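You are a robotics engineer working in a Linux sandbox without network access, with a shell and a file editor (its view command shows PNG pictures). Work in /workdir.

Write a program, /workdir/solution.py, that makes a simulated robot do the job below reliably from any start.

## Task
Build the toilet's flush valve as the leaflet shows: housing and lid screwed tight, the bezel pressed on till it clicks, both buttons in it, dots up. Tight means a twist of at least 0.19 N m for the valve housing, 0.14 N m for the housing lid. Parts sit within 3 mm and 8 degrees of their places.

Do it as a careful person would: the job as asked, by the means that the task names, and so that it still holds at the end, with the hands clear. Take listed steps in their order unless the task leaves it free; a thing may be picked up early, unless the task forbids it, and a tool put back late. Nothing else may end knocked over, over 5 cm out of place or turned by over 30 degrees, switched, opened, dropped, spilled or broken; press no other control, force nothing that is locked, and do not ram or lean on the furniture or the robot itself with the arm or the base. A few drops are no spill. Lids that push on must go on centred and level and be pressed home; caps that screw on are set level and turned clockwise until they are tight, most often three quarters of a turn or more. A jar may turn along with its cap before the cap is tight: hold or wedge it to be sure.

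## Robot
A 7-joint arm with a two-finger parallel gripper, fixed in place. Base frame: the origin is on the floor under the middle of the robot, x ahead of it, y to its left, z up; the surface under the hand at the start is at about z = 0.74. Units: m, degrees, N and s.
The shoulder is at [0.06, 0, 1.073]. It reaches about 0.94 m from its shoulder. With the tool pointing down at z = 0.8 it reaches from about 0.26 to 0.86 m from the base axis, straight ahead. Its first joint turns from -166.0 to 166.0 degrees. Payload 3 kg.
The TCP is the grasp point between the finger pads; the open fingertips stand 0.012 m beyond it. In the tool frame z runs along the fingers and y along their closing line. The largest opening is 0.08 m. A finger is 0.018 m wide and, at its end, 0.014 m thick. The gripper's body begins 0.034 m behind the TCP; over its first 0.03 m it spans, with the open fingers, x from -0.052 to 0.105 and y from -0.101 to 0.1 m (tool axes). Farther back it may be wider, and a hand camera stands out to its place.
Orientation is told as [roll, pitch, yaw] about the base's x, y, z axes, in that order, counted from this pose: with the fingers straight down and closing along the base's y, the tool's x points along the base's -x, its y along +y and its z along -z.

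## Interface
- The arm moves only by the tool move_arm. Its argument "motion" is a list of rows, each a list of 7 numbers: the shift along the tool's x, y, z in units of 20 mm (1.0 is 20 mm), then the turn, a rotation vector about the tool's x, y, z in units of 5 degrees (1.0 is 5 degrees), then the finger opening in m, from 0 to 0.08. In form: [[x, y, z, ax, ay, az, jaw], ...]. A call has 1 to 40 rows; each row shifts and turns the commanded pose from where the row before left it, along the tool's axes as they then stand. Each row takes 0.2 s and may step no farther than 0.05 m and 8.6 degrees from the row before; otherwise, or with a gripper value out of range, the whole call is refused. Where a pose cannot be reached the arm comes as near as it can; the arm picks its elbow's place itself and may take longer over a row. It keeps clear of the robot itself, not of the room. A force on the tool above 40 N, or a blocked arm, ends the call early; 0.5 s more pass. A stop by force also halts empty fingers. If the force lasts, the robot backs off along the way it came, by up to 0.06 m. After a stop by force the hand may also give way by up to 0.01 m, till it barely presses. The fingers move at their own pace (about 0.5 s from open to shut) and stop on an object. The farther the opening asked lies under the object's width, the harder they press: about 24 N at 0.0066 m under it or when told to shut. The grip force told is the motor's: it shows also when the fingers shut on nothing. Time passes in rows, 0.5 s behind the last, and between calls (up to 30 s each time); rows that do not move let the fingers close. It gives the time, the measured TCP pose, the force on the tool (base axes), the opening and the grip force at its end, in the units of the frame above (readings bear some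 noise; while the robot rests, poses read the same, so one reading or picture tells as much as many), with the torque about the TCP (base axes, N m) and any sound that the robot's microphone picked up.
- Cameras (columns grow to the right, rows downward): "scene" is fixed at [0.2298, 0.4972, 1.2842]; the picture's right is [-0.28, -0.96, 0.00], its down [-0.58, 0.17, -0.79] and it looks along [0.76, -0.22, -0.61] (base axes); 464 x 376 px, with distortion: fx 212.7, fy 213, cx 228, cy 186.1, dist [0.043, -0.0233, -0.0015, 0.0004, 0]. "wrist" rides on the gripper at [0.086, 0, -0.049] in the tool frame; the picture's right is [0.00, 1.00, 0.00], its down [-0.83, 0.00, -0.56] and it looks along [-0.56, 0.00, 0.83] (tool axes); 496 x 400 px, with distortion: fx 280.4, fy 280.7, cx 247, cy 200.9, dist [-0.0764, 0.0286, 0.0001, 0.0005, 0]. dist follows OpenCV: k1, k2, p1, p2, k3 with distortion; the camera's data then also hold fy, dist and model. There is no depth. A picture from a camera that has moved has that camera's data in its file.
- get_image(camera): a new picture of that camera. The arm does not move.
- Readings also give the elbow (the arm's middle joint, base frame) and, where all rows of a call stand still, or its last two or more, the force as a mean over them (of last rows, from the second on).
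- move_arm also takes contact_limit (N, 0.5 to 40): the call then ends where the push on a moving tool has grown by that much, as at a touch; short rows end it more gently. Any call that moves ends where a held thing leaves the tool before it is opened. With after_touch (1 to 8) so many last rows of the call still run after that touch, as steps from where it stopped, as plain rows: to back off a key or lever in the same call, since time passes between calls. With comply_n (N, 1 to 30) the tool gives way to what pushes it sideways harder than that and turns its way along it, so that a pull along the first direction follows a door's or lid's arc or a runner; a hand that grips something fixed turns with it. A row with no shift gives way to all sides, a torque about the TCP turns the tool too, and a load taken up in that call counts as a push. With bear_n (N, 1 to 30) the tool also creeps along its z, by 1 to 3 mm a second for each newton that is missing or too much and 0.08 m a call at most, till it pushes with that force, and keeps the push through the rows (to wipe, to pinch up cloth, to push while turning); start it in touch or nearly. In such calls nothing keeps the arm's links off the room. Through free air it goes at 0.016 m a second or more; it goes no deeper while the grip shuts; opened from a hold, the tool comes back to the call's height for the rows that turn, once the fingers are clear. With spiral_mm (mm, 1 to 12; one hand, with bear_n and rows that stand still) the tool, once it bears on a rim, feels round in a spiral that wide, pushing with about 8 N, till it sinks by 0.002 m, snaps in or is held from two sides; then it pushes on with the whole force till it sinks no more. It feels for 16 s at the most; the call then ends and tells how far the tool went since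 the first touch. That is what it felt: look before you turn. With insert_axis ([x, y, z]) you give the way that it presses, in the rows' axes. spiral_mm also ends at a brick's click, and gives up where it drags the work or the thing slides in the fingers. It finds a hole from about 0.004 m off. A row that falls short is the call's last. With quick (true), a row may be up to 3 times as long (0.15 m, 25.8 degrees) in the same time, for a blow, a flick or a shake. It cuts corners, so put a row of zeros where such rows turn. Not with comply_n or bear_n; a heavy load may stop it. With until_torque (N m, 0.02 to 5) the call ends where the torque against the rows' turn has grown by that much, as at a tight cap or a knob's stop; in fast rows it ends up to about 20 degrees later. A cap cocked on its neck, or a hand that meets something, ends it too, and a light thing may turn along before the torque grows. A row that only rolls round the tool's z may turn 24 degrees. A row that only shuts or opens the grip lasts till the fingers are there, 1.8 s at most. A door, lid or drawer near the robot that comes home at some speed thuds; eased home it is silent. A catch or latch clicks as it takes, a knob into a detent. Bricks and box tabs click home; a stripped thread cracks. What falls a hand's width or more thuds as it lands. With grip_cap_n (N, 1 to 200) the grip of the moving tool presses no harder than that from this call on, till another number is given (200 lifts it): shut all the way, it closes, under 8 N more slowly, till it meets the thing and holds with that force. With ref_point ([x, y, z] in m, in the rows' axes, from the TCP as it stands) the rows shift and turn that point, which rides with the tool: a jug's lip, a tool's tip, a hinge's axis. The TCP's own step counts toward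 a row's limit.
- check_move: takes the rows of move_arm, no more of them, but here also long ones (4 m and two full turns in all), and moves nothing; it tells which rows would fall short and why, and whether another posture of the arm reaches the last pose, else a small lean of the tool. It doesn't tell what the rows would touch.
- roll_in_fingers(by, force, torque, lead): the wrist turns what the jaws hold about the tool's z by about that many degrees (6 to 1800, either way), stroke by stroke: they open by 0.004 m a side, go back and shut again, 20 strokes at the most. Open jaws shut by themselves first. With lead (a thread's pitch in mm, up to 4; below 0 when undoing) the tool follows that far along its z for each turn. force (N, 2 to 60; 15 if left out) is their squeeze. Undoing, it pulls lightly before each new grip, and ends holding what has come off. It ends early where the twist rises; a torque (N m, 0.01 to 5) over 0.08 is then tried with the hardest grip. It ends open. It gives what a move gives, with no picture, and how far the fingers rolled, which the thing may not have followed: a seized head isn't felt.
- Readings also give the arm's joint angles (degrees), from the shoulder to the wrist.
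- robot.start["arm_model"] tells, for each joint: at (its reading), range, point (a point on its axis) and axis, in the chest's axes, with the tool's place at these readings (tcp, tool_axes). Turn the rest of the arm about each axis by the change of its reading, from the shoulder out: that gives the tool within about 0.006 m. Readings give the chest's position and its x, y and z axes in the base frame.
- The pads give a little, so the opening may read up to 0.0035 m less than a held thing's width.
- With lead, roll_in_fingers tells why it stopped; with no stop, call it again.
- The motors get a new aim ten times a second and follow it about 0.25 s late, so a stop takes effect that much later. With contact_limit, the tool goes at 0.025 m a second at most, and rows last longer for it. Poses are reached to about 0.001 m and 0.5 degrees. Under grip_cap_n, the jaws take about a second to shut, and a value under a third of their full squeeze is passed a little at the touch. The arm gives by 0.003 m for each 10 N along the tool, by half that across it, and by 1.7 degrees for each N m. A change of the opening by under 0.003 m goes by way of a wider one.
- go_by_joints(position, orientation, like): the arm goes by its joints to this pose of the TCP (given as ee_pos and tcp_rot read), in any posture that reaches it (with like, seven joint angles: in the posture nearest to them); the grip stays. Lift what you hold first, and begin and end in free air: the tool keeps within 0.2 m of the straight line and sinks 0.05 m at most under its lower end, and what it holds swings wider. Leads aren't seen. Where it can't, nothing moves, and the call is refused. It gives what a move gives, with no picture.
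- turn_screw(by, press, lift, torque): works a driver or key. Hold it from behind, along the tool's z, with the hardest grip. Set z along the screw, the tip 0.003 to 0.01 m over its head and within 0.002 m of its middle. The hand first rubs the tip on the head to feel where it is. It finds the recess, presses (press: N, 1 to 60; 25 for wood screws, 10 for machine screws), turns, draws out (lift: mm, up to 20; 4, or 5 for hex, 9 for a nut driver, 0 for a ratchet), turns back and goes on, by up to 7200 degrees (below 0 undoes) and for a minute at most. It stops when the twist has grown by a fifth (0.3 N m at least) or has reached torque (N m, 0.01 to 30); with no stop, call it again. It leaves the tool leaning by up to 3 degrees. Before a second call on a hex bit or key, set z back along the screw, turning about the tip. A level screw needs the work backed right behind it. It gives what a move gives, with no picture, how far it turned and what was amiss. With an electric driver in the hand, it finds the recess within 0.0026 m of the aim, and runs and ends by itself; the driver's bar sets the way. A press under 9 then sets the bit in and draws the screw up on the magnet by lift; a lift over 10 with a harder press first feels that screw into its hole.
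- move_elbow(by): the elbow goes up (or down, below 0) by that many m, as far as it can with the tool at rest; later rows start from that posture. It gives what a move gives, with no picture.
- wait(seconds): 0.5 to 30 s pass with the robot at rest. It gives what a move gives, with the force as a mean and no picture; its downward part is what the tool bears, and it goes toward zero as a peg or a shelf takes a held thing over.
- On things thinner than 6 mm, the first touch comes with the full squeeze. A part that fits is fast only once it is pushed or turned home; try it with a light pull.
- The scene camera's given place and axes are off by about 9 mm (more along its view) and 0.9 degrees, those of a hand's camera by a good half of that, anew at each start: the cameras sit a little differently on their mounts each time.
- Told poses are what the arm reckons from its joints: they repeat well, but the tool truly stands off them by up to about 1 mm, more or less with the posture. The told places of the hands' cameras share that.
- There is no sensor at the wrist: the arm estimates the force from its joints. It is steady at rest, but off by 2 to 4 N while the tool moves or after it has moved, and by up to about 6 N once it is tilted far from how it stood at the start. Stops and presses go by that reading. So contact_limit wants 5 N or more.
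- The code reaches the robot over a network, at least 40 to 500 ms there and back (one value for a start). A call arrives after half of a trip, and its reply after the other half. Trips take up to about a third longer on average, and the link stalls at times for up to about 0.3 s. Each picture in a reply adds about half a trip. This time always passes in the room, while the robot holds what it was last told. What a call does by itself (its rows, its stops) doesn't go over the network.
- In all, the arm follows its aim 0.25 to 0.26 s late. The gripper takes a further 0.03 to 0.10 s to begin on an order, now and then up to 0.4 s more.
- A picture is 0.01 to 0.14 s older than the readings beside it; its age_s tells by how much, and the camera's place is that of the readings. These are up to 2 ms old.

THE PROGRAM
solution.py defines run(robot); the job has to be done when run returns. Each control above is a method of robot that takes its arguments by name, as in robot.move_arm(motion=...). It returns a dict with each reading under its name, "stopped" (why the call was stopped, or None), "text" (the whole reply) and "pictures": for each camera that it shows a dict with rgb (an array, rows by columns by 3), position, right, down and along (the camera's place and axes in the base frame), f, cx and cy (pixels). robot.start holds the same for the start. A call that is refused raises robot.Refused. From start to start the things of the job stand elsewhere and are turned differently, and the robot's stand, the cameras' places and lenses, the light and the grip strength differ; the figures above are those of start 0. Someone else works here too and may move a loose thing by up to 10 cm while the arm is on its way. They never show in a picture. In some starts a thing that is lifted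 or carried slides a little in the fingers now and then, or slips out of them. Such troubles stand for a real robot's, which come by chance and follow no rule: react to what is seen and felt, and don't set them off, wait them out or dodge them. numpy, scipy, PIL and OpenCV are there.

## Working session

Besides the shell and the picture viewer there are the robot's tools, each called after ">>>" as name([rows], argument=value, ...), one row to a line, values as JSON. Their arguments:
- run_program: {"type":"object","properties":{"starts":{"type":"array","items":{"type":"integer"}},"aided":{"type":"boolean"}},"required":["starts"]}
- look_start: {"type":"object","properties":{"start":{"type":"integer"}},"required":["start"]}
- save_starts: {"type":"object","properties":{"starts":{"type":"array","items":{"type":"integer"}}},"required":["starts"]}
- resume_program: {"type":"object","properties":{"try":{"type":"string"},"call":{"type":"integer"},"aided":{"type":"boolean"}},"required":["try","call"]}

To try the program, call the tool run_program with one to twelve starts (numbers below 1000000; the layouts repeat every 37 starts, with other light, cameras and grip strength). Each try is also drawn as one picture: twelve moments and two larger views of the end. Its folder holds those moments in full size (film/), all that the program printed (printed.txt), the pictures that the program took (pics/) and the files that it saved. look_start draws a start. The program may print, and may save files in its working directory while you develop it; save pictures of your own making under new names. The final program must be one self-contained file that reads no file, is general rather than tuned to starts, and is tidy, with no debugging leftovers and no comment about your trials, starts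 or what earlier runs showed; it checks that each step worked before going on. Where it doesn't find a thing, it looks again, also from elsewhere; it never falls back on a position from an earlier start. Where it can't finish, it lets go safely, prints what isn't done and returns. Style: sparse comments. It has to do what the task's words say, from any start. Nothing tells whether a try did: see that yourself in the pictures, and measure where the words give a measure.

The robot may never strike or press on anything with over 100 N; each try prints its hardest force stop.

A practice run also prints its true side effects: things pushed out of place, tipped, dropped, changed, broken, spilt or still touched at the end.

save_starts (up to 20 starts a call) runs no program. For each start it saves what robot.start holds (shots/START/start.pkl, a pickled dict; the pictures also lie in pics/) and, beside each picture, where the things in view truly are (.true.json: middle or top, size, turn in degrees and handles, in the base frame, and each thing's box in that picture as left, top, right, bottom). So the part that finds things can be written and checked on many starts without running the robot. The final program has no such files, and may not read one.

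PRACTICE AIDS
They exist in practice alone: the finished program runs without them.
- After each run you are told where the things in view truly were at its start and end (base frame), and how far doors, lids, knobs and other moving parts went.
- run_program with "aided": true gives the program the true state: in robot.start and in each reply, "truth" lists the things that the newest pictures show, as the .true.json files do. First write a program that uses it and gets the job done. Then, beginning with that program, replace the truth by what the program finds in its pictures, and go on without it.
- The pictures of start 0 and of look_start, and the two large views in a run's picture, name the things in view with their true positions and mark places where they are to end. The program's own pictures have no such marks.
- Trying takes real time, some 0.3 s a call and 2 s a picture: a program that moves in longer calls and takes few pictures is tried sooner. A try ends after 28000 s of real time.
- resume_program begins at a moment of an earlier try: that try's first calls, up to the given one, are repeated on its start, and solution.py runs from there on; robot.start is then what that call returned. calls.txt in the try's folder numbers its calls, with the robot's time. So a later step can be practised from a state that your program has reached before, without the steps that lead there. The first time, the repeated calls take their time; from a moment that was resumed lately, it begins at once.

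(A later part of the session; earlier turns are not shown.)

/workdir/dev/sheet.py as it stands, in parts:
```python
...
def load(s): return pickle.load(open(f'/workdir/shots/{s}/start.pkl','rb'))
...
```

```bash
cd /workdir; cat > dev/lib0.py <<'E'
import numpy as np, cv2, pickle
from scipy.spatial.transform import Rotation as Rot
R0=np.diag([-1.,1,-1])
def rpy2R(r): return Rot.from_euler('xyz',r,degrees=True).as_matrix()@R0
def R2rpy(R): return Rot.from_matrix(R@R0).as_euler('xyz',degrees=True)
def ray(p,uv):
    K=np.array([[p['f'],0,p['cx']],[0,p['fy'],p['cy']],[0,0,1]])
    n=cv2.undistortPoints(np.array(uv,float).reshape(-1,1,2),K,np.array(p['dist'],float)).reshape(-1,2)
    d=n[:,:1]*np.array(p['right'])+n[:,1:]*np.array(p['down'])+np.array(p['along'])
    return d
def onz(p,uv,z):
    d=ray(p,uv); o=np.array(p['position'])
    return o+d*((z-o[2])/d[:,2:])
class Arm:
    def __init__(s,robot):
        s.r=robot; s.last=robot.start; s.p=np.array(robot.start['ee_pos']); s.R=rpy2R(robot.start['tcp_rot']); s.jaw=0.08; s.log=[]
    def rows(s,p,R,jaw,step=0.04,ang=8):
        dp=np.array(p)-s.p; rv=Rot.from_matrix(s.R.T@R).as_rotvec()
        n=int(max(1,np.ceil(np.linalg.norm(dp)/step),np.ceil(np.degrees(np.linalg.norm(rv))/ang)))
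        out=[]; Rc=s.R
        for i in range(n):
            out.append([*(Rc.T@dp/n/0.02),*(np.degrees(rv)/n/5),jaw]); Rc=Rc@Rot.from_rotvec(rv/n).as_matrix()
        return [[float(x) for x in r] for r in out]
    def go(s,p,R=None,jaw=None,step=0.04,ang=8,hold=1,**k):
        R=s.R if R is None else R; s.jaw=s.jaw if jaw is None else jaw
        rows=s.rows(p,R,s.jaw,step,ang)+[[0,0,0,0,0,0,s.jaw]]*hold
        while rows:
            s.last=s.r.move_arm(motion=rows[:40],**k); rows=rows[40:]
            if s.last['stopped']: break
        if s.last['stopped'] or np.linalg.norm(np.array(s.last['ee_pos'])-p)>0.004:
            print('STOP',s.last['text']); s.p=np.array(s.last['ee_pos']); s.R=rpy2R(s.last['tcp_rot'])
        else: s.p=np.array(p,float); s.R=R
        return s.last
    def snap(s,tag):
        r=s.r.get_image(camera='wrist'); s.log.append((tag,r)); return r
    def save(s): pickle.dump(s.log,open('log.pkl','wb'))
CAM=np.array([0.086,0,-0.049]); ALONG=np.array([-0.56,0,0.83])
def view(target,dist,R):
    return np.array(target)-R@(CAM+ALONG*dist)
E
cd dev; python3 -c "
from lib0 import *
d=pickle.load(open('../shots/0/start.pkl','rb'))
s,w=d['pictures']['scene'],d['pictures']['wrist']
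print(onz(s,[(208,196),(305,187),(294,222)],0.745)); print(onz(w,[(222,285),(441,292),(341,195)],0.745))
for uv in [(199,113),(302,111)]:
  for z in (0.9,0.95,1.0): print(onz(s,[uv],z))
"
```

```text
[[ 0.86836013  0.39346157  0.745     ]
 [ 0.81299689 -0.00368118  0.745     ]
 [ 0.65160001  0.14027626  0.745     ]]
[[ 0.84698728 -0.02790871  0.745     ]
 [ 0.87457828  0.39269365  0.745     ]
 [ 0.65179792  0.15182233  0.745     ]]
[[1.37332208 0.32603985 0.9       ]]
[[1.22450349 0.34831473 0.95      ]]
[[1.07568489 0.37058961 1.        ]]
[[ 1.24387952 -0.21562204  0.9       ]]
[[ 1.11190665 -0.12285498  0.95      ]]
[[ 0.97993378 -0.03008793  1.        ]]
```

```bash
cd /workdir; cat dev/lib0.py > solution.py; cat >> solution.py <<'E'
def run(robot):
    a=Arm(robot)
    b0=np.array([0.847,-0.028,0.745]); b1=np.array([0.875,0.393,0.745])
    u=(b1-b0)/np.linalg.norm(b1-b0); n=np.array([u[1],-u[0],0])
    up=n*np.sin(np.radians(25))+np.array([0,0,1])*np.cos(np.radians(25))
    R=rpy2R([0,-22,-4])
    a.go(a.p+[0,0,0.05],R)
    a.go(view((b0+b1)/2+up*0.15,0.32,R),R); a.snap('all')
    for i,h in enumerate((0.215,0.135,0.055)):
        for w in ((0.365,0.26,0.155,0.05) if i%2==0 else (0.05,0.155,0.26,0.365)):
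            a.go(view(b0+u*w+up*h,0.16,R),R,contact_limit=None) if False else a.go(view(b0+u*w+up*h,0.17,R),R)
            a.snap(f'leaf{i}')
    a.go(a.p+[-0.1,0,0.15],rpy2R([0,0,0]))
    a.save()
E
```

```text
(no output)
```

>>> run_program(starts=[0], aided=true)

```text
start 0: the program ran to its end; ended at 27 s after 28 calls; force stops 0; side effects: none; picture: runs/004_start0/film.png
truly, at the start (base frame, m): seal washer middle [0.584, 0.014, 0.744], turned 7.0 degrees; overflow tube middle [0.637, 0.313, 0.784], turned -166.0 degrees; blue float middle [0.546, 0.519, 0.755], turned -157.0 degrees; green float middle [0.557, 0.272, 0.75], turned -138.0 degrees; large flush button middle [0.777, -0.094, 0.753], turned -15.0 degrees; small flush button middle [0.639, 0.376, 0.753], turned -132.0 degrees; valve housing middle [0.778, -0.008, 0.786], turned 154.0 degrees; housing lid middle [0.783, 0.217, 0.757], turned 145.0 degrees; button bezel middle [0.775, 0.363, 0.757], turned 35.0 degrees
truly, at the end (base frame, m): seal washer middle [0.584, 0.014, 0.744], turned 7.0 degrees; overflow tube middle [0.637, 0.313, 0.784], turned -166.0 degrees; blue float middle [0.546, 0.519, 0.755], turned -157.0 degrees; green float middle [0.557, 0.272, 0.75], turned -138.0 degrees; large flush button middle [0.777, -0.094, 0.753], turned -15.0 degrees; small flush button middle [0.639, 0.376, 0.753], turned -132.0 degrees; valve housing middle [0.778, -0.008, 0.786], turned 154.0 degrees; housing lid middle [0.783, 0.217, 0.757], turned 145.0 degrees; button bezel middle [0.775, 0.363, 0.757], turned 35.0 degrees; leaflet middle [0.956, 0.18, 0.873], turned -96.0 degrees
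STOP t: 6.1
ee_pos: [0.8718, 0.2913, 1.0285]
tcp_rot: [0.0, -22.0, -3.9]
wrist_force: [0.8, 1.1, -0.5]
torque: [-0.36, 0.15, -0.05]
finger_gap: 0.0799
grasp_force: 0.1
joint angles: [19.4, 66.9, 8.5, 25.1, -18.3, 68.8, 29.0]
elbow: [0.36, 0.1192, 1.1219]
out of reach, approached as far as the arm can: row 5 (row 5: the arm is stretched; short by 0.026 m and 0.0 degrees)
joints allow a turn about the tool's z of: [90.0, -240.0]
chest position: [-0.0001, 0.0002, 1.0732]
chest axes: [[1.0, 0.0, 0.0], [0.0, 1.0, 0.0], [0.0, 0.0, 1.0]]
STOP t: 7.3
ee_pos: [0.8772, 0.2797, 1.0269]
tcp_rot: [0.0, -22.1, -3.9]
wrist_force: [-0.8, 2.1, 1.2]
torque: [-0.37, 0.18, 0.04]
finger_gap: 0.0799
grasp_force: 0.1
joint angles: [18.4, 66.3, 8.4, 26.6, -17.9, 67.6, 28.2]
elbow: [0.362, 0.113, 1.125]
out of reach, approached as far as the arm can: row 1 (row 1: the arm is stretched; short by 0.025 m and 0.0 degrees)
joints allow a turn about the tool's z of: [90.0, -240.0]
chest position: [-0.0001, 0.0002, 1.0732]
chest axes: [[1.0, 0.0, 0.0], [0.0, 1.0, 0.0], [0.0, 0.0, 1.0]]
STOP t: 17.9
ee_pos: [0.8823, 0.2893, 0.9493]
tcp_rot: [0.0, -22.1, -4.2]
wrist_force: [-0.8, 1.0, 0.5]
torque: [-0.15, 0.23, 0.06]
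finger_gap: 0.0799
grasp_force: 0.1
joint angles: [17.8, 71.4, 10.8, 28.7, -21.8, 60.9, 31.1]
elbow: [0.3651, 0.1139, 1.0969]
out of reach, approached as far as the arm can: row 2 (row 2: the arm is stretched; short by 0.011 m and 0.0 degrees)
joints allow a turn about the tool's z of: [90.0, -240.0]
chest position: [-0.0001, 0.0002, 1.0732]
chest axes: [[1.0, 0.0, 0.0], [0.0, 1.0, 0.0], [0.0, 0.0, 1.0]]
```

```bash
cd /workdir; ls -R runs/004_start0 | head -80; cat runs/004_start0/calls.txt | head; cat > dev/ms.py <<'E'
import pickle,sys,numpy as np,cv2
def montage(ims,out,cols=3,scale=1.0,labels=None):
    ims=[cv2.resize(i,None,fx=scale,fy=scale,interpolation=cv2.INTER_CUBIC) if scale!=1 else i.copy() for i in ims]
    h=max(i.shape[0] for i in ims); w=max(i.shape[1] for i in ims)
    rows=(len(ims)+cols-1)//cols
    sh=np.zeros((rows*h,cols*w,3),np.uint8)
    for k,i in enumerate(ims):
        i=np.ascontiguousarray(i)
        if i.ndim==2: i=np.dstack([i]*3)
        if labels is not None: cv2.putText(i,str(labels[k]),(4,14),0,0.45,(255,255,0),1,cv2.LINE_AA)
        sh[k//cols*h:k//cols*h+i.shape[0],k%cols*w:k%cols*w+i.shape[1]]=i
    cv2.imwrite(out,sh[...,::-1])
E
python3 -c "
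import sys; sys.path.insert(0,'dev')
from ms import *
L=pickle.load(open('runs/004_start0/log.pkl','rb'))
print(L[0][1].keys())
ims=[r['pictures']['wrist']['rgb'][::-1,::-1] for t,r in L]
montage(ims[:1],'view/a.png',1,3)
montage(ims[1:5],'view/b.png',2,2)
montage(ims[5:9],'view/c.png',2,2)
montage(ims[9:13],'view/d.png',2,2)
"
```

```text
runs/004_start0:
calls.txt
film
film.png
log.pkl
pics
printed.txt
solution.py

runs/004_start0/film:
00_0s.png
01_0s.png
02_6s.png
03_6s.png
04_11s.png
05_11s.png
06_18s.png
07_18s.png
08_24s.png
09_24s.png
10_27s.png
11_27s.png

runs/004_start0/pics:
000_scene.json
000_scene.png
000_wrist.json
000_wrist.png
003_wrist.json
003_wrist.png
006_wrist.json
006_wrist.png
008_wrist.json
008_wrist.png
010_wrist.json
010_wrist.png
012_wrist.json
012_wrist.png
015_wrist.json
015_wrist.png
017_wrist.json
017_wrist.png
019_wrist.json
019_wrist.png
022_wrist.json
022_wrist.png
024_wrist.json
024_wrist.png
026_wrist.json
026_wrist.png
029_wrist.json
029_wrist.png
031_wrist.json
031_wrist.png
1 1.4 s move_arm
2 3.8 s move_arm
3 3.9 s get_image
4 6.1 s move_arm
5 6.2 s get_image
6 7.3 s move_arm
7 7.5 s get_image
8 9.3 s move_arm
9 9.4 s get_image
10 11.0 s move_arm
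dict_keys(['stopped', 'text', 'taken', 'truth', 'pictures'])
```

View /workdir/view/a.png

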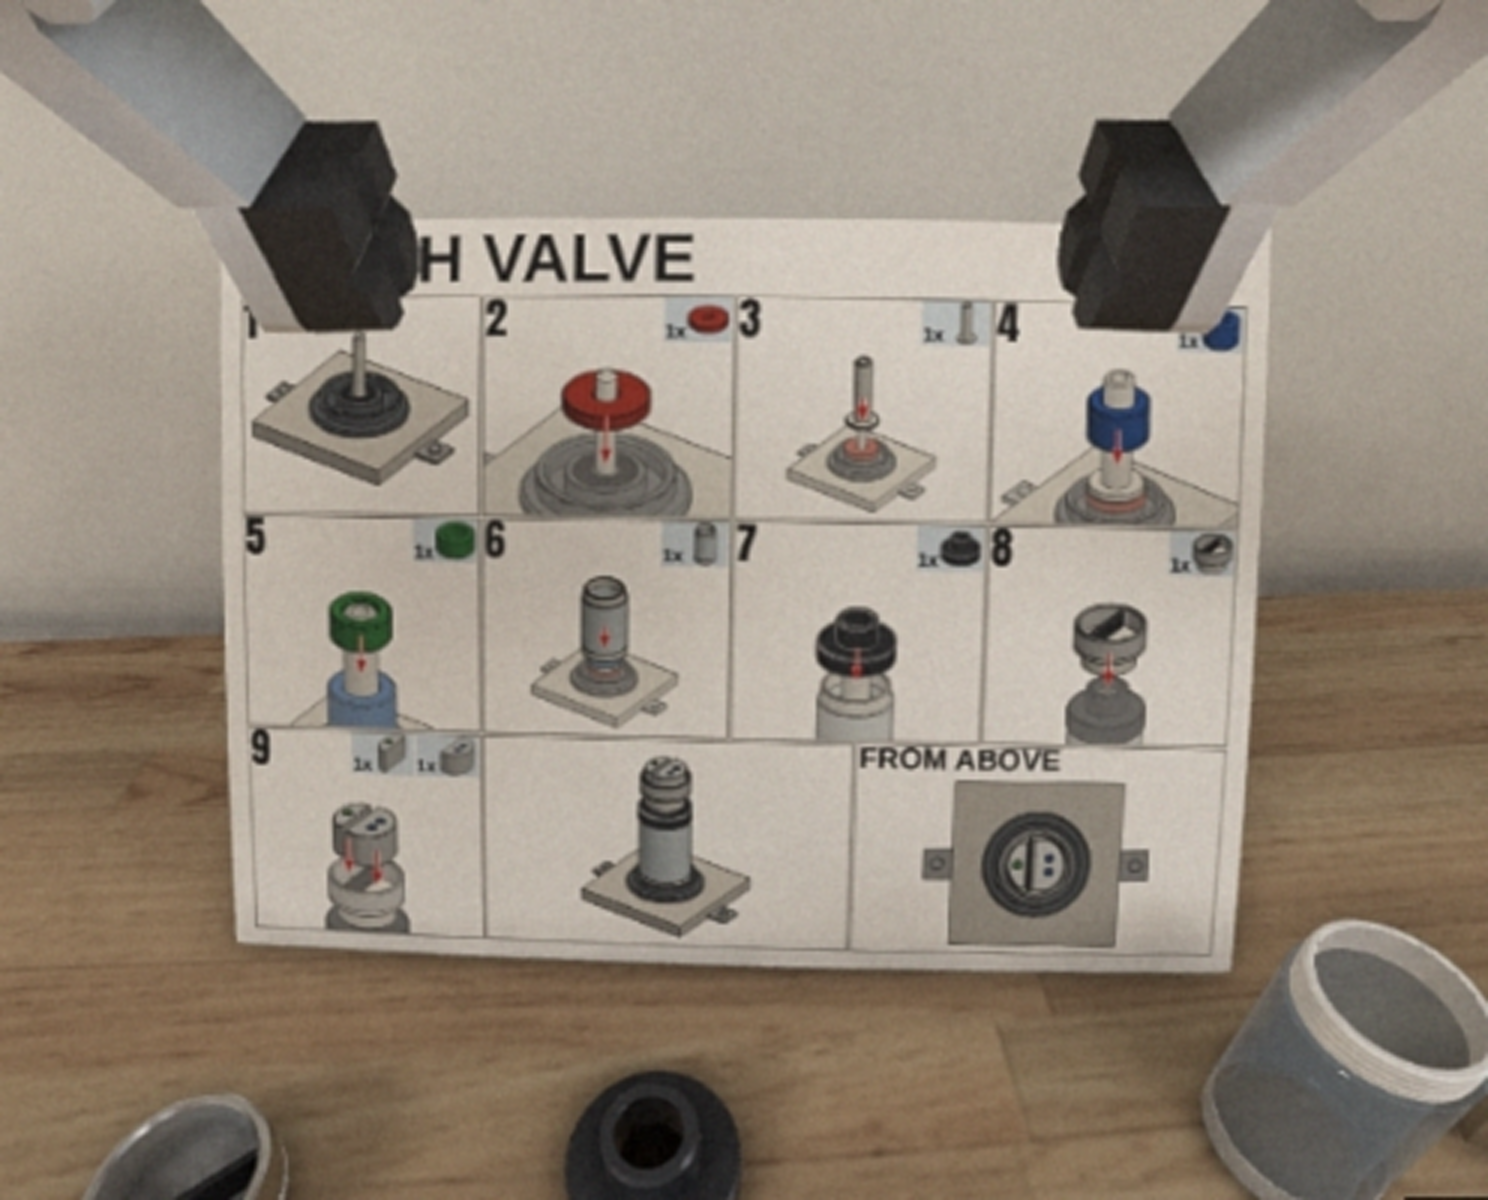

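View /workdir/view/b.png

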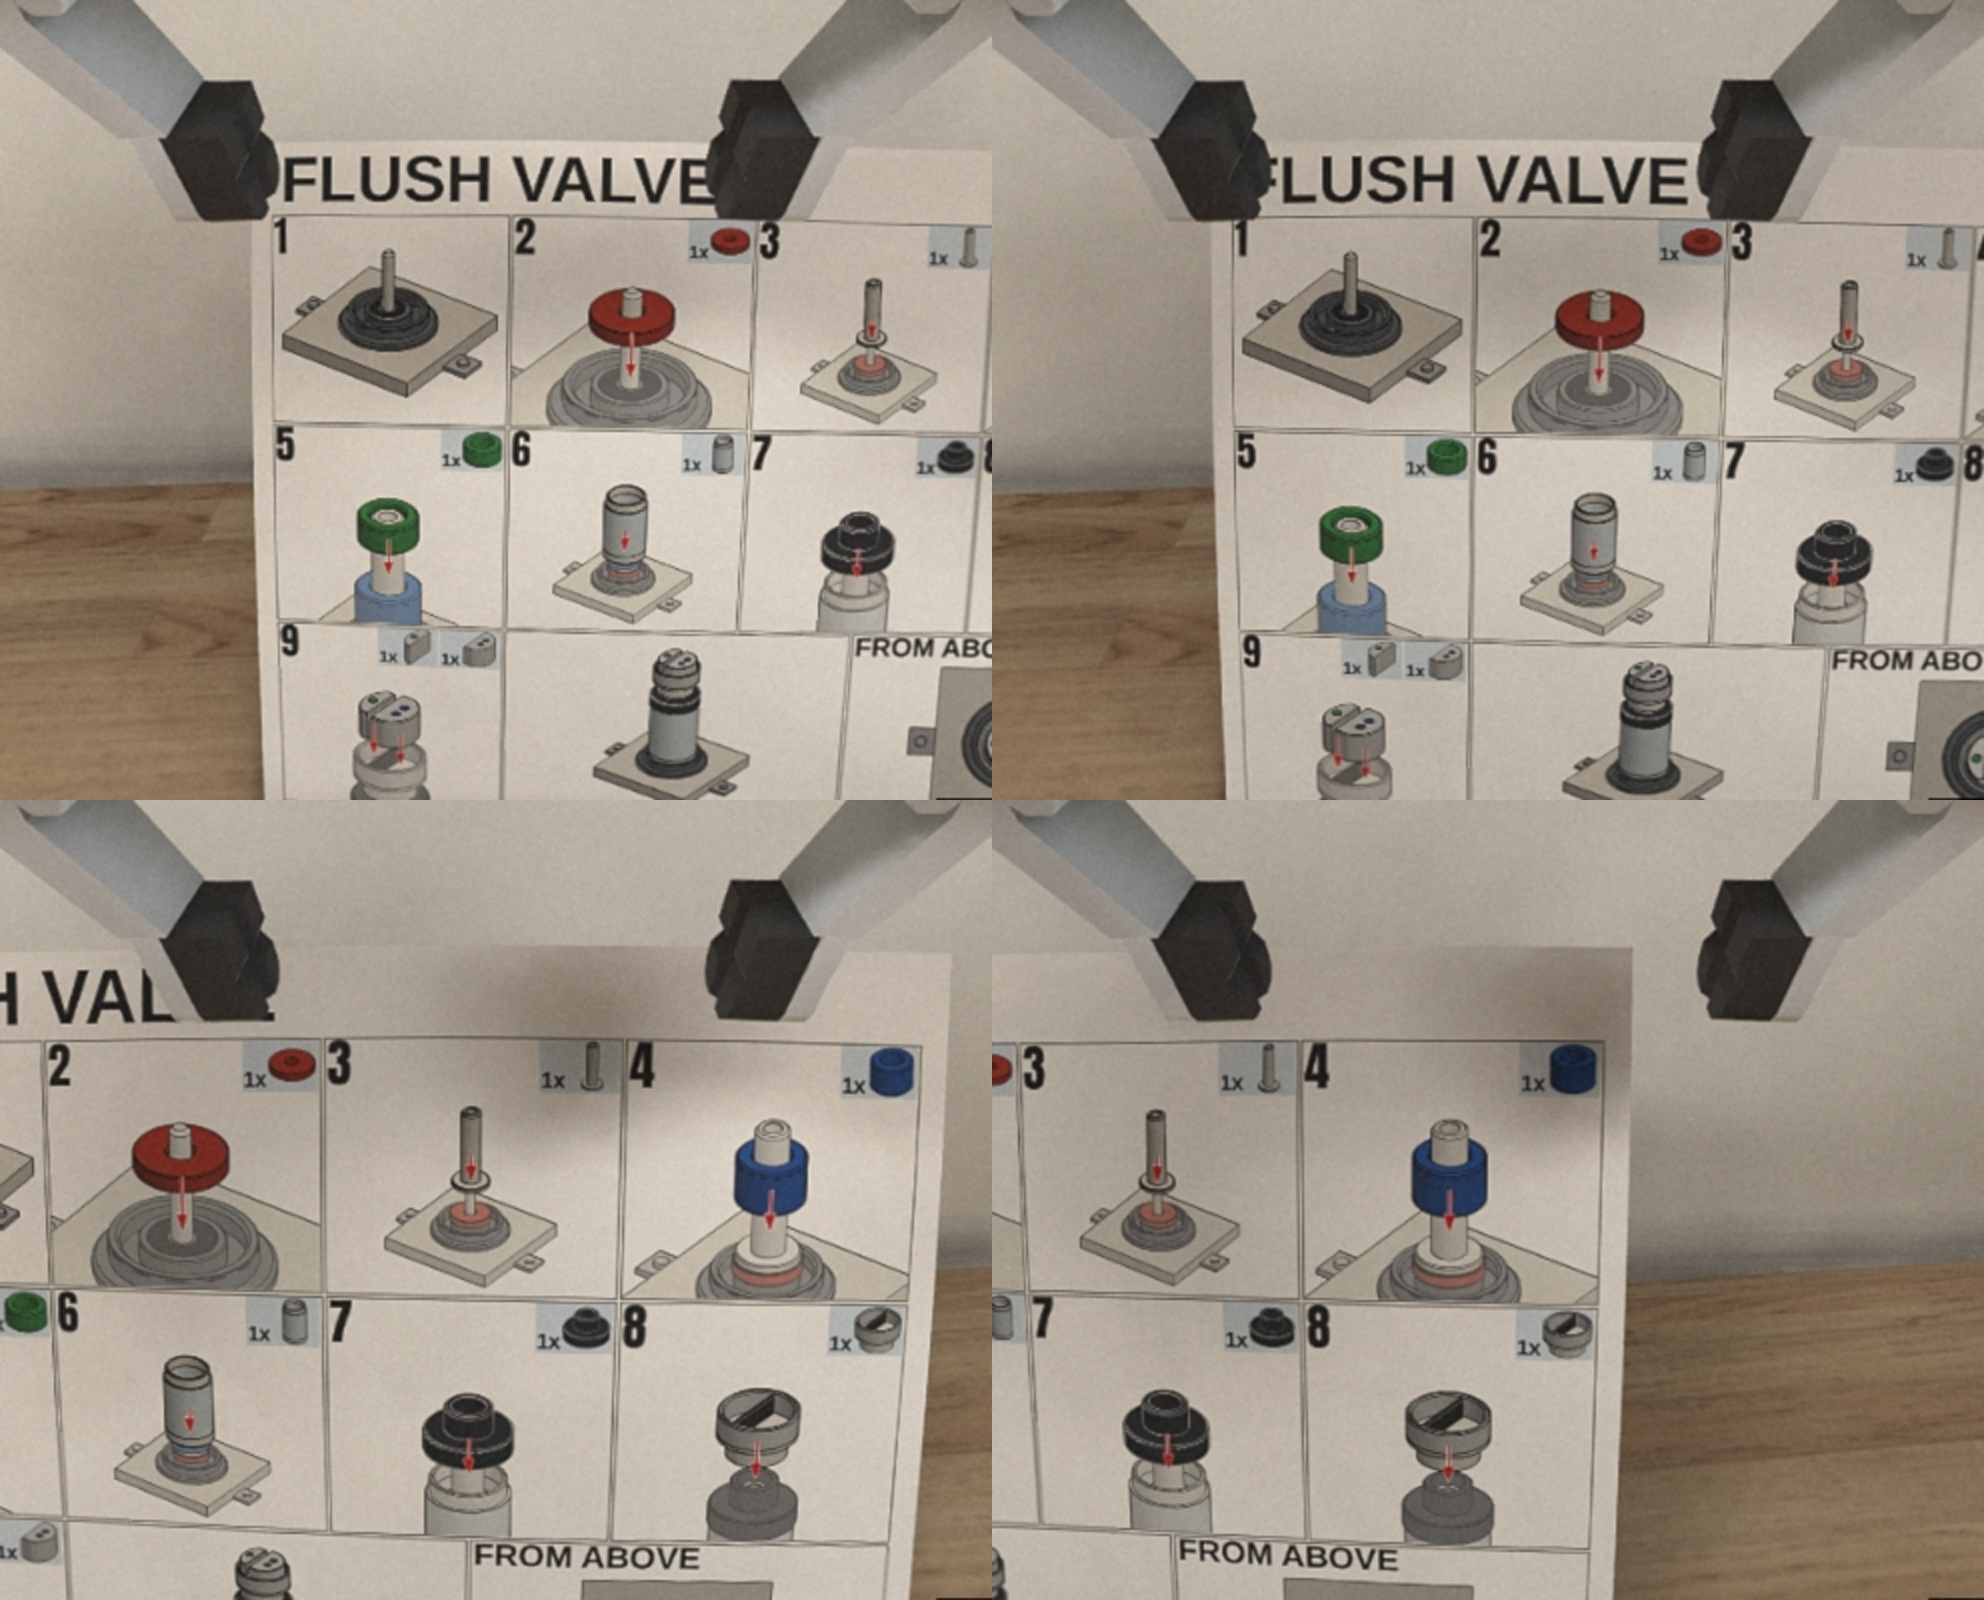

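View /workdir/view/c.png

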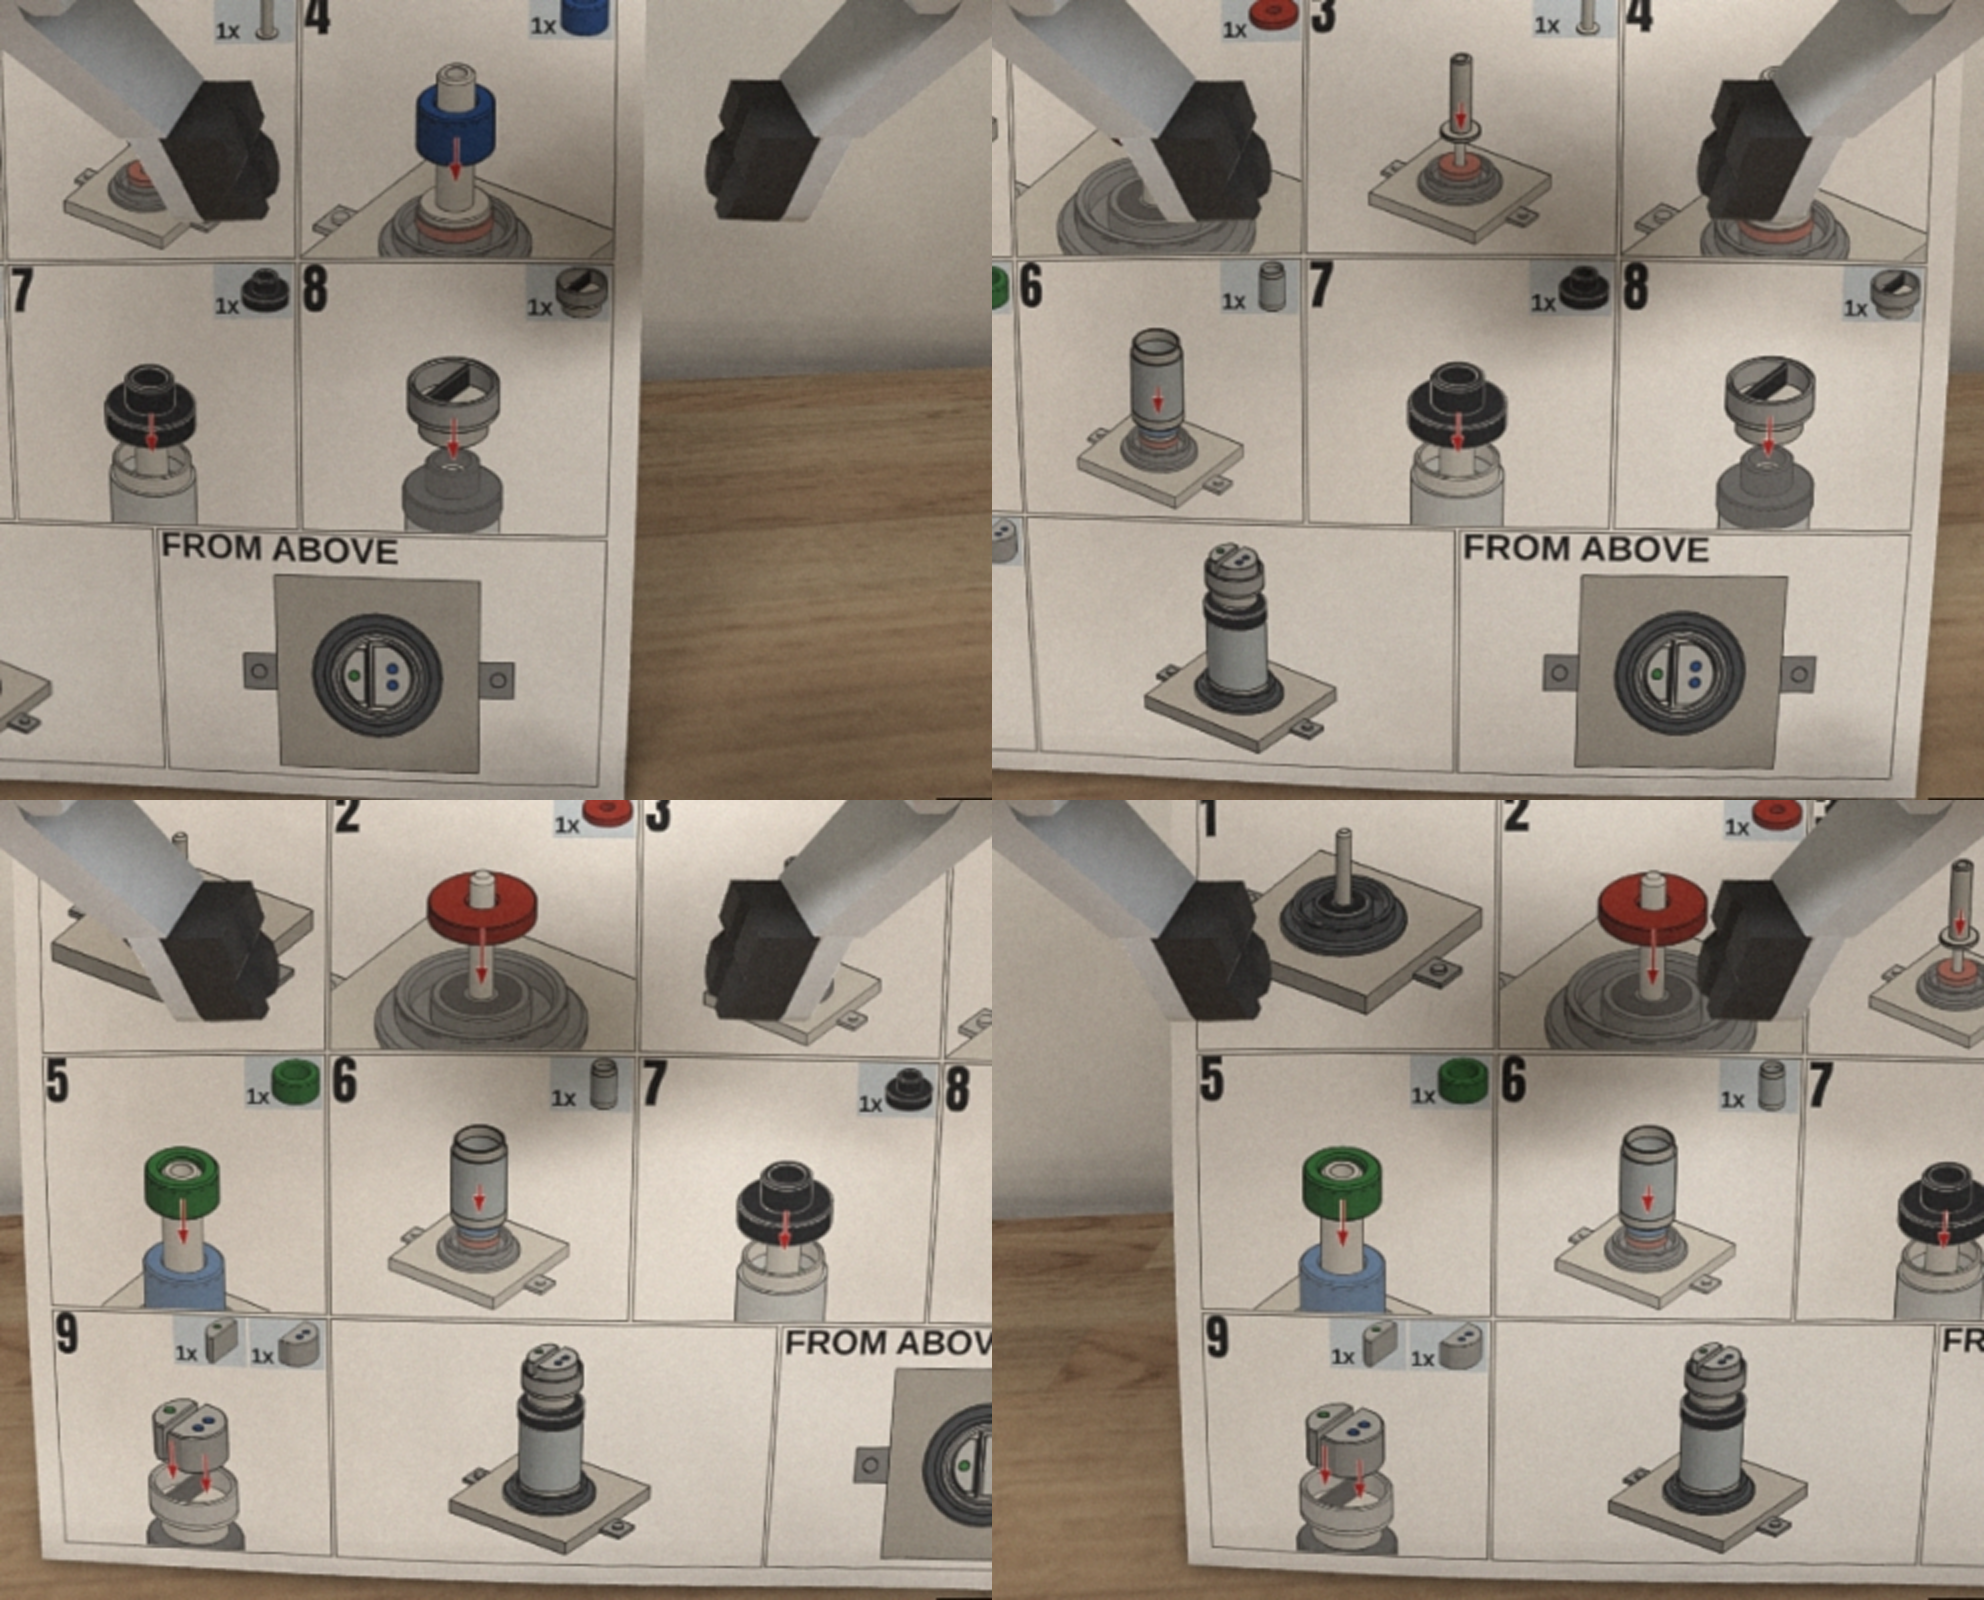

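View /workdir/view/d.png

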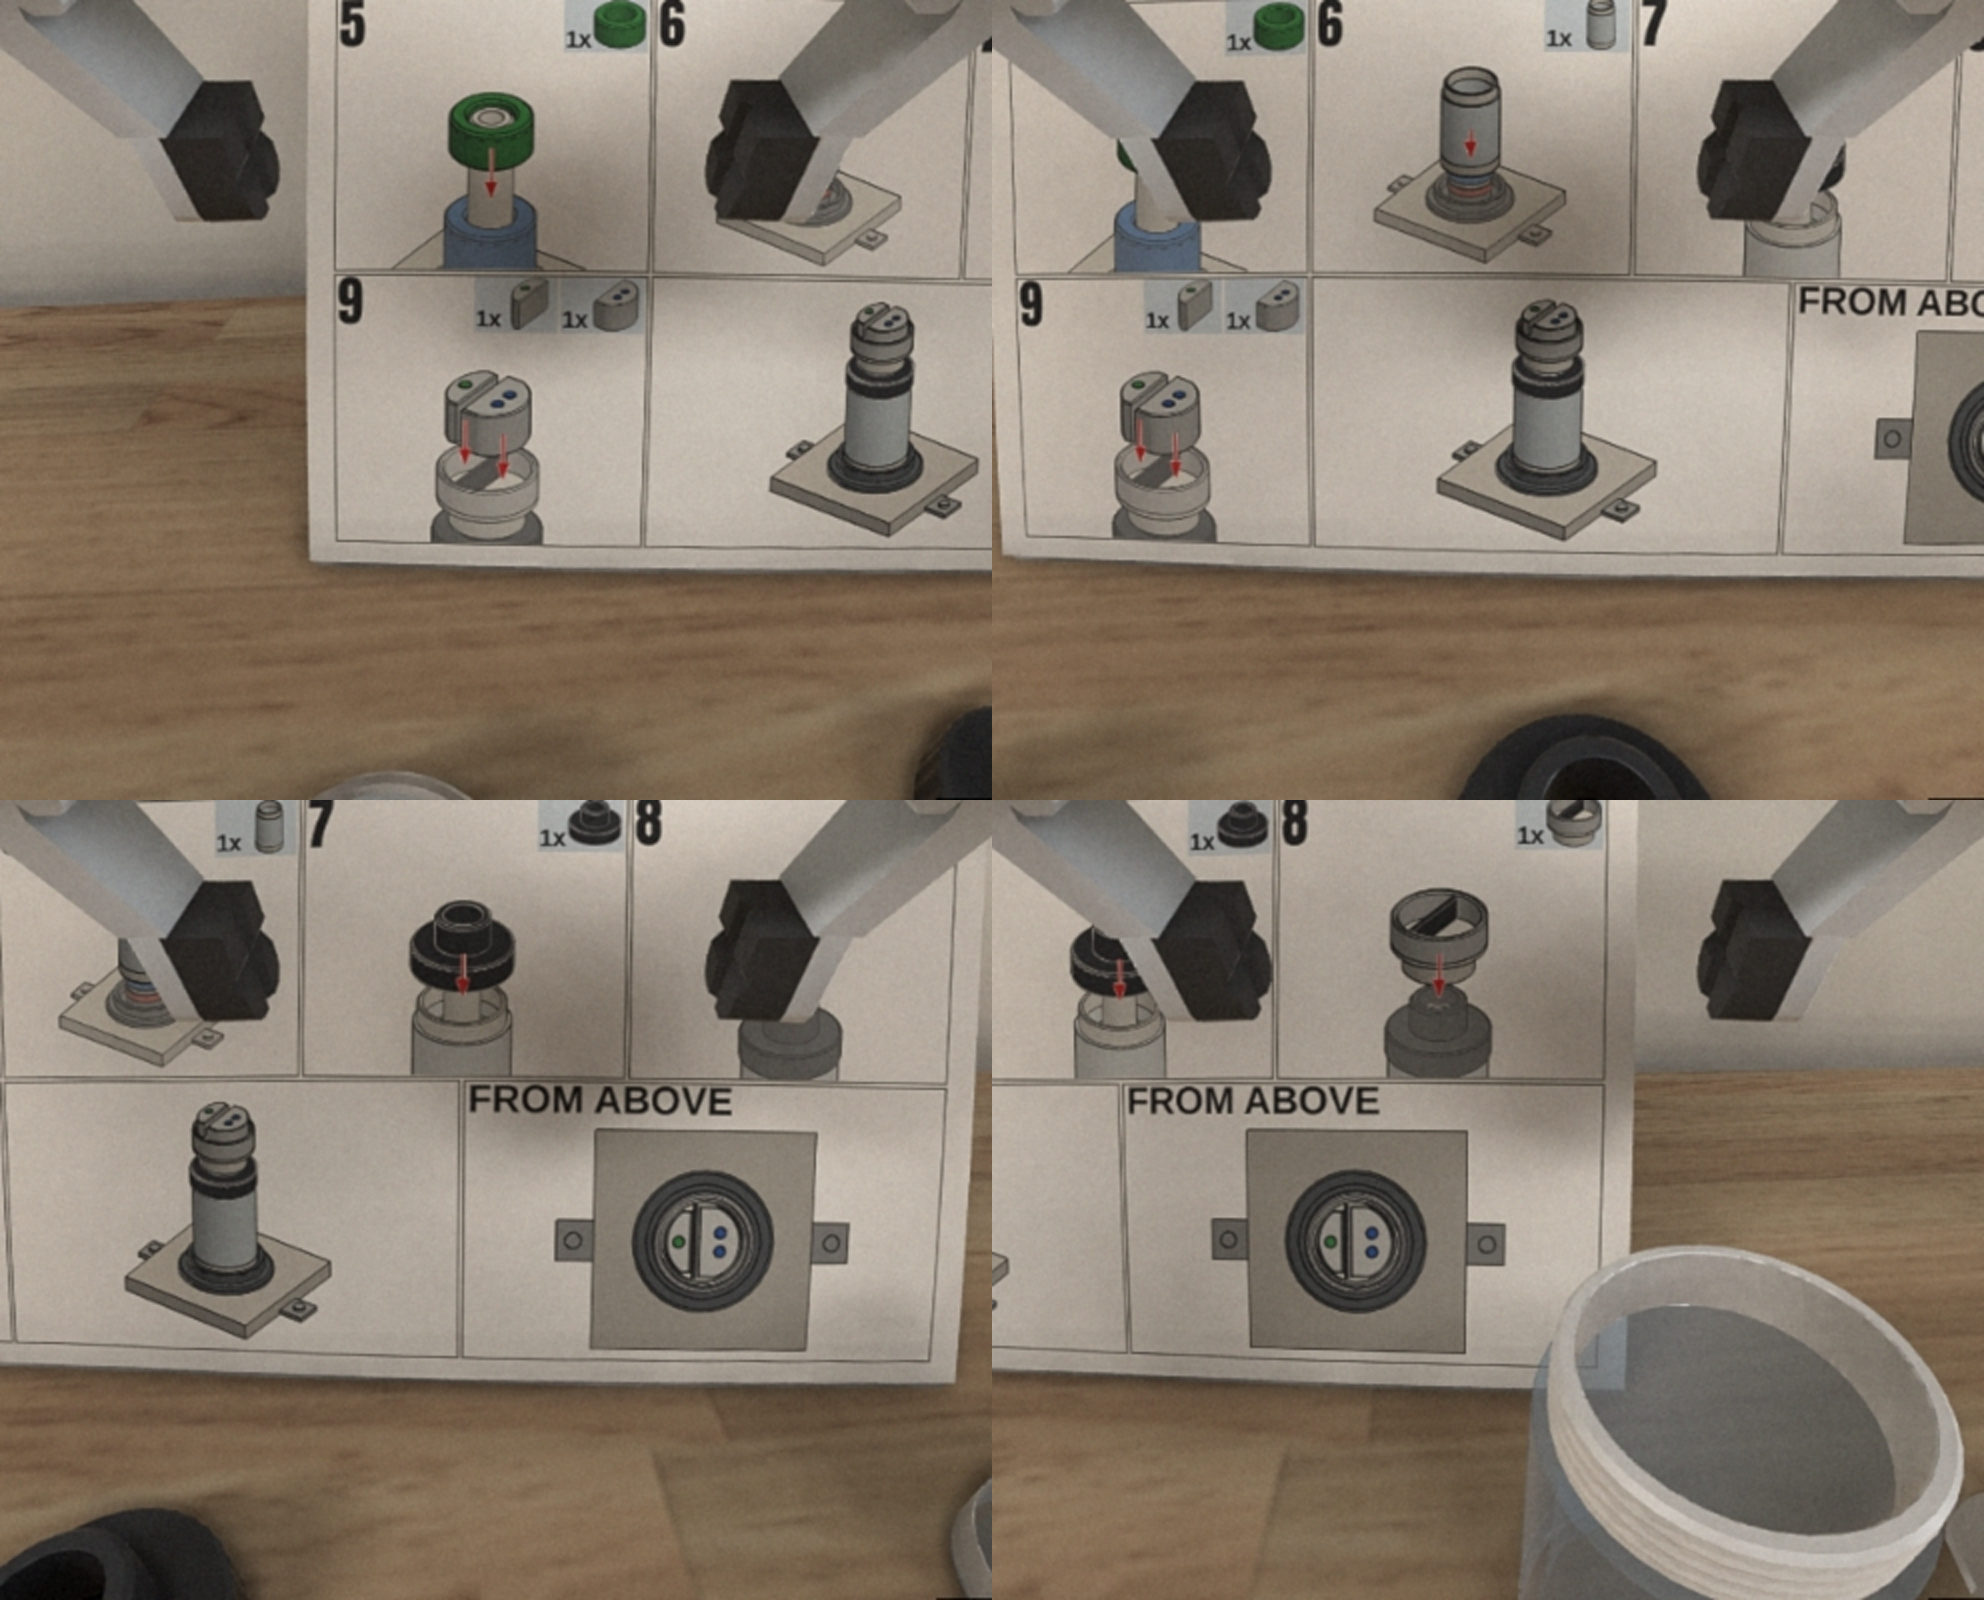

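```bash
cd /workdir; cat dev/lib0.py > solution.py; cat >> solution.py <<'E'
def TR(yaw,tilt): return Rot.from_euler('z',yaw,degrees=True).as_matrix()@rpy2R([0,tilt,0])
def run(robot):
    a=Arm(robot)
    T={t['name']:t for t in robot.start['truth']} if isinstance(robot.start['truth'],list) else None
    print(robot.start['truth'])
    def snap(tag):
        r=robot.get_image(camera='wrist'); r['pose']=(a.last['ee_pos'],a.last['tcp_rot'],a.last['joint angles']); a.log.append((tag,r))
    B=np.array([0.652,0.15,0.77])
    for yaw,tilt,d in [(0,0,0.27),(50,0,0.27),(100,0,0.27),(100,20,0.25),(50,25,0.25),(0,25,0.25),(-50,25,0.25),(-80,20,0.25),(-80,0,0.27),(-40,0,0.27),(0,-15,0.27),(0,0,0.21),(0,25,0.2),(0,0,0.35)]:
        R=TR(yaw,tilt); a.go(view(B,d,R),R,hold=2); snap('base')
    for n,t in T.items():
        c=np.array(t['centre'])
        if n=='leaflet': continue
        y0=np.degrees(np.arctan2(c[1],c[0]))
        for yaw,tilt in [(y0,0),(y0+70,0),(y0-70,0),(y0,28)]:
            R=TR(yaw,tilt); d=0.17 if t['size'][2]<0.05 else 0.2
            p=view(c,d,R)
            tall=[np.array(u['centre'][:2]) for u in T.values() if u['size'][2]>0.05]+[B[:2]]
            while p[2]<0.86 and min(np.linalg.norm(p[:2]-q) for q in tall)<0.09: d+=0.01; p=view(c,d,R)
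            a.go([*a.p[:2],max(a.p[2],0.9)],hold=0); a.go([*p[:2],max(p[2],0.9)],R,hold=0); a.go(p,R,hold=2,contact_limit=10); snap(n)
    a.go([*a.p[:2],1.0])
    a.save()
E
```

```text
(no output)
```

>>> run_program(starts=[0], aided=true)

```text
start 0: the program ran to its end; ended at 259 s after 173 calls; force stops 0; side effects: none; picture: runs/005_start0/film.png
truly, at the start (base frame, m): seal washer middle [0.584, 0.014, 0.744], turned 7.0 degrees; overflow tube middle [0.637, 0.313, 0.784], turned -166.0 degrees; blue float middle [0.546, 0.519, 0.755], turned -157.0 degrees; green float middle [0.557, 0.272, 0.75], turned -138.0 degrees; large flush button middle [0.777, -0.094, 0.753], turned -15.0 degrees; small flush button middle [0.639, 0.376, 0.753], turned -132.0 degrees; valve housing middle [0.778, -0.008, 0.786], turned 154.0 degrees; housing lid middle [0.783, 0.217, 0.757], turned 145.0 degrees; button bezel middle [0.775, 0.363, 0.757], turned 35.0 degrees
truly, at the end (base frame, m): seal washer middle [0.584, 0.014, 0.744], turned 7.0 degrees; overflow tube middle [0.637, 0.313, 0.784], turned -166.0 degrees; blue float middle [0.546, 0.519, 0.755], turned -157.0 degrees; green float middle [0.557, 0.272, 0.75], turned -138.0 degrees; large flush button middle [0.777, -0.094, 0.753], turned -15.0 degrees; small flush button middle [0.639, 0.376, 0.753], turned -132.0 degrees; valve housing middle [0.778, -0.008, 0.786], turned 154.0 degrees; housing lid middle [0.783, 0.217, 0.757], turned 145.0 degrees; button bezel middle [0.775, 0.363, 0.757], turned 35.0 degrees; leaflet middle [0.956, 0.18, 0.873], turned -96.0 degrees
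 [15.5, 70.8, 1.2, 28.3, 3.4, 92.0, 41.8]
elbow: [0.3729, 0.0892, 1.0989]
out of reach, approached as far as the arm can: row 5 (row 5: the arm is stretched; short by 0.005 m and 7.0 degrees)
joints allow a turn about the tool's z of: [80.0, -250.0]
chest position: [-0.0001, 0.0002, 1.0732]
chest axes: [[1.0, 0.0, 0.0], [0.0, 1.0, 0.0], [0.0, 0.0, 1.0]]
STOP t: 233.3
ee_pos: [0.7906, 0.2248, 0.9001]
tcp_rot: [-4.1, 11.3, -26.5]
wrist_force: [1.2, 0.5, 0.1]
torque: [-0.2, 0.28, 0.09]
finger_gap: 0.0799
grasp_force: 0.1
joint angles: [15.5, 71.1, 1.2, 27.9, 3.4, 92.2, 41.9]
elbow: [0.373, 0.0889, 1.0981]
out of reach, approached as far as the arm can: row 1 (row 1: the arm is stretched; short by 0.01 m and 7.0 degrees)
joints allow a turn about the tool's z of: [80.0, -250.0]
chest position: [-0.0001, 0.0002, 1.0732]
chest axes: [[1.0, 0.0, 0.0], [0.0, 1.0, 0.0], [0.0, 0.0, 1.0]]
STOP t: 257.1
ee_pos: [0.769, 0.3691, 0.8995]
tcp_rot: [-1.1, 2.5, -38.7]
wrist_force: [0.7, 0.7, -0.2]
torque: [-0.26, 0.2, 0.18]
finger_gap: 0.0799
grasp_force: 0.0
joint angles: [27.0, 72.6, 0.2, 26.5, 1.6, 82.9, 65.5]
elbow: [0.3502, 0.1479, 1.0888]
out of reach, approached as far as the arm can: row 2 (row 2: the arm is stretched; short by 0.004 m and 7.0 degrees)
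joints allow a turn about the tool's z of: [50.0, -280.0]
chest position: [-0.0001, 0.0002, 1.0732]
chest axes: [[1.0, 0.0, 0.0], [0.0, 1.0, 0.0], [0.0, 0.0, 1.0]]
STOP t: 257.9
ee_pos: [0.7686, 0.3693, 0.8999]
tcp_rot: [-1.1, 2.5, -38.2]
wrist_force: [0.1, 0.9, 0.3]
torque: [-0.35, 0.2, 0.14]
finger_gap: 0.0799
grasp_force: 0.0
joint angles: [27.0, 72.6, 0.2, 26.4, 1.6, 83.0, 65.1]
elbow: [0.3502, 0.1488, 1.0888]
out of reach, approached as far as the arm can: row 1 (row 1: the arm is stretched; short by 0.008 m and 7.0 degrees)
joints allow a turn about the tool's z of: [50.0, -280.0]
chest position: [-0.0001, 0.0002, 1.0732]
chest axes: [[1.0, 0.0, 0.0], [0.0, 1.0, 0.0], [0.0, 0.0, 1.0]]
STOP t: 259.1
ee_pos: [0.7659, 0.3681, 0.9333]
tcp_rot: [-1.2, 2.5, -38.2]
wrist_force: [0.0, -1.1, 2.0]
torque: [-0.13, 0.04, -0.02]
finger_gap: 0.0799
grasp_force: 0.0
joint angles: [27.0, 69.1, 0.2, 28.0, 1.6, 85.0, 65.2]
elbow: [0.3489, 0.148, 1.109]
out of reach, approached as far as the arm can: row 2 (row 2: the arm is stretched; short by 0.034 m and 0.0 degrees)
joints allow a turn about the tool's z of: [50.0, -280.0]
chest position: [-0.0001, 0.0002, 1.0732]
chest axes: [[1.0, 0.0, 0.0], [0.0, 1.0, 0.0], [0.0, 0.0, 1.0]]
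```

```bash
cd /workdir; ls runs
```

```text
002_start1
004_start0
005_start0
```

```bash
cd /workdir; python3 -c "
import sys; sys.path.insert(0,'dev')
from ms import *
from lib0 import *
L=pickle.load(open('runs/005_start0/log.pkl','rb'))
print([t for t,r in L])
ims=[r['pictures']['wrist']['rgb'] for t,r in L if t=='base']
montage([ims[i][80:320,128:368] for i in (0,2,5,10,11,12)],'view/a.png',3,2.6)
def proj(p,X):
    d=np.array(X)-p['position']; z=d@p['along']; return p['cx']+p['f']*(d@p['right'])/z,p['cy']+p['fy']*(d@p['down'])/z
T={t['name']:t for t in L[0][1]['truth']}
out=[]
for t,r in L:
    if t=='base': continue
    p=r['pictures']['wrist']; c=[u for u in r['truth'] if u['name']==t][0]['centre']
    u,v=proj(p,c); s=160 if t in('overflow tube','valve housing') else 120
    im=cv2.getRectSubPix(p['rgb'],(s,s),(u,v))[::-1,::-1]; out.append(cv2.resize(im,(400,400),interpolation=cv2.INTER_CUBIC))
montage(out[:16],'view/b.png',4); montage(out[16:],'view/c.png',4)
"; grep -c STOP runs/005_start0/printed.txt
```

```text
['base', 'base', 'base', 'base', 'base', 'base', 'base', 'base', 'base', 'base', 'base', 'base', 'base', 'base', 'seal washer', 'seal washer', 'seal washer', 'seal washer', 'overflow tube', 'overflow tube', 'overflow tube', 'overflow tube', 'blue float', 'blue float', 'blue float', 'blue float', 'green float', 'green float', 'green float', 'green float', 'large flush button', 'large flush button', 'large flush button', 'large flush button', 'small flush button', 'small flush button', 'small flush button', 'small flush button', 'valve housing', 'valve housing', 'valve housing', 'valve housing', 'housing lid', 'housing lid', 'housing lid', 'housing lid', 'button bezel', 'button bezel', 'button bezel', 'button bezel']
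13
```

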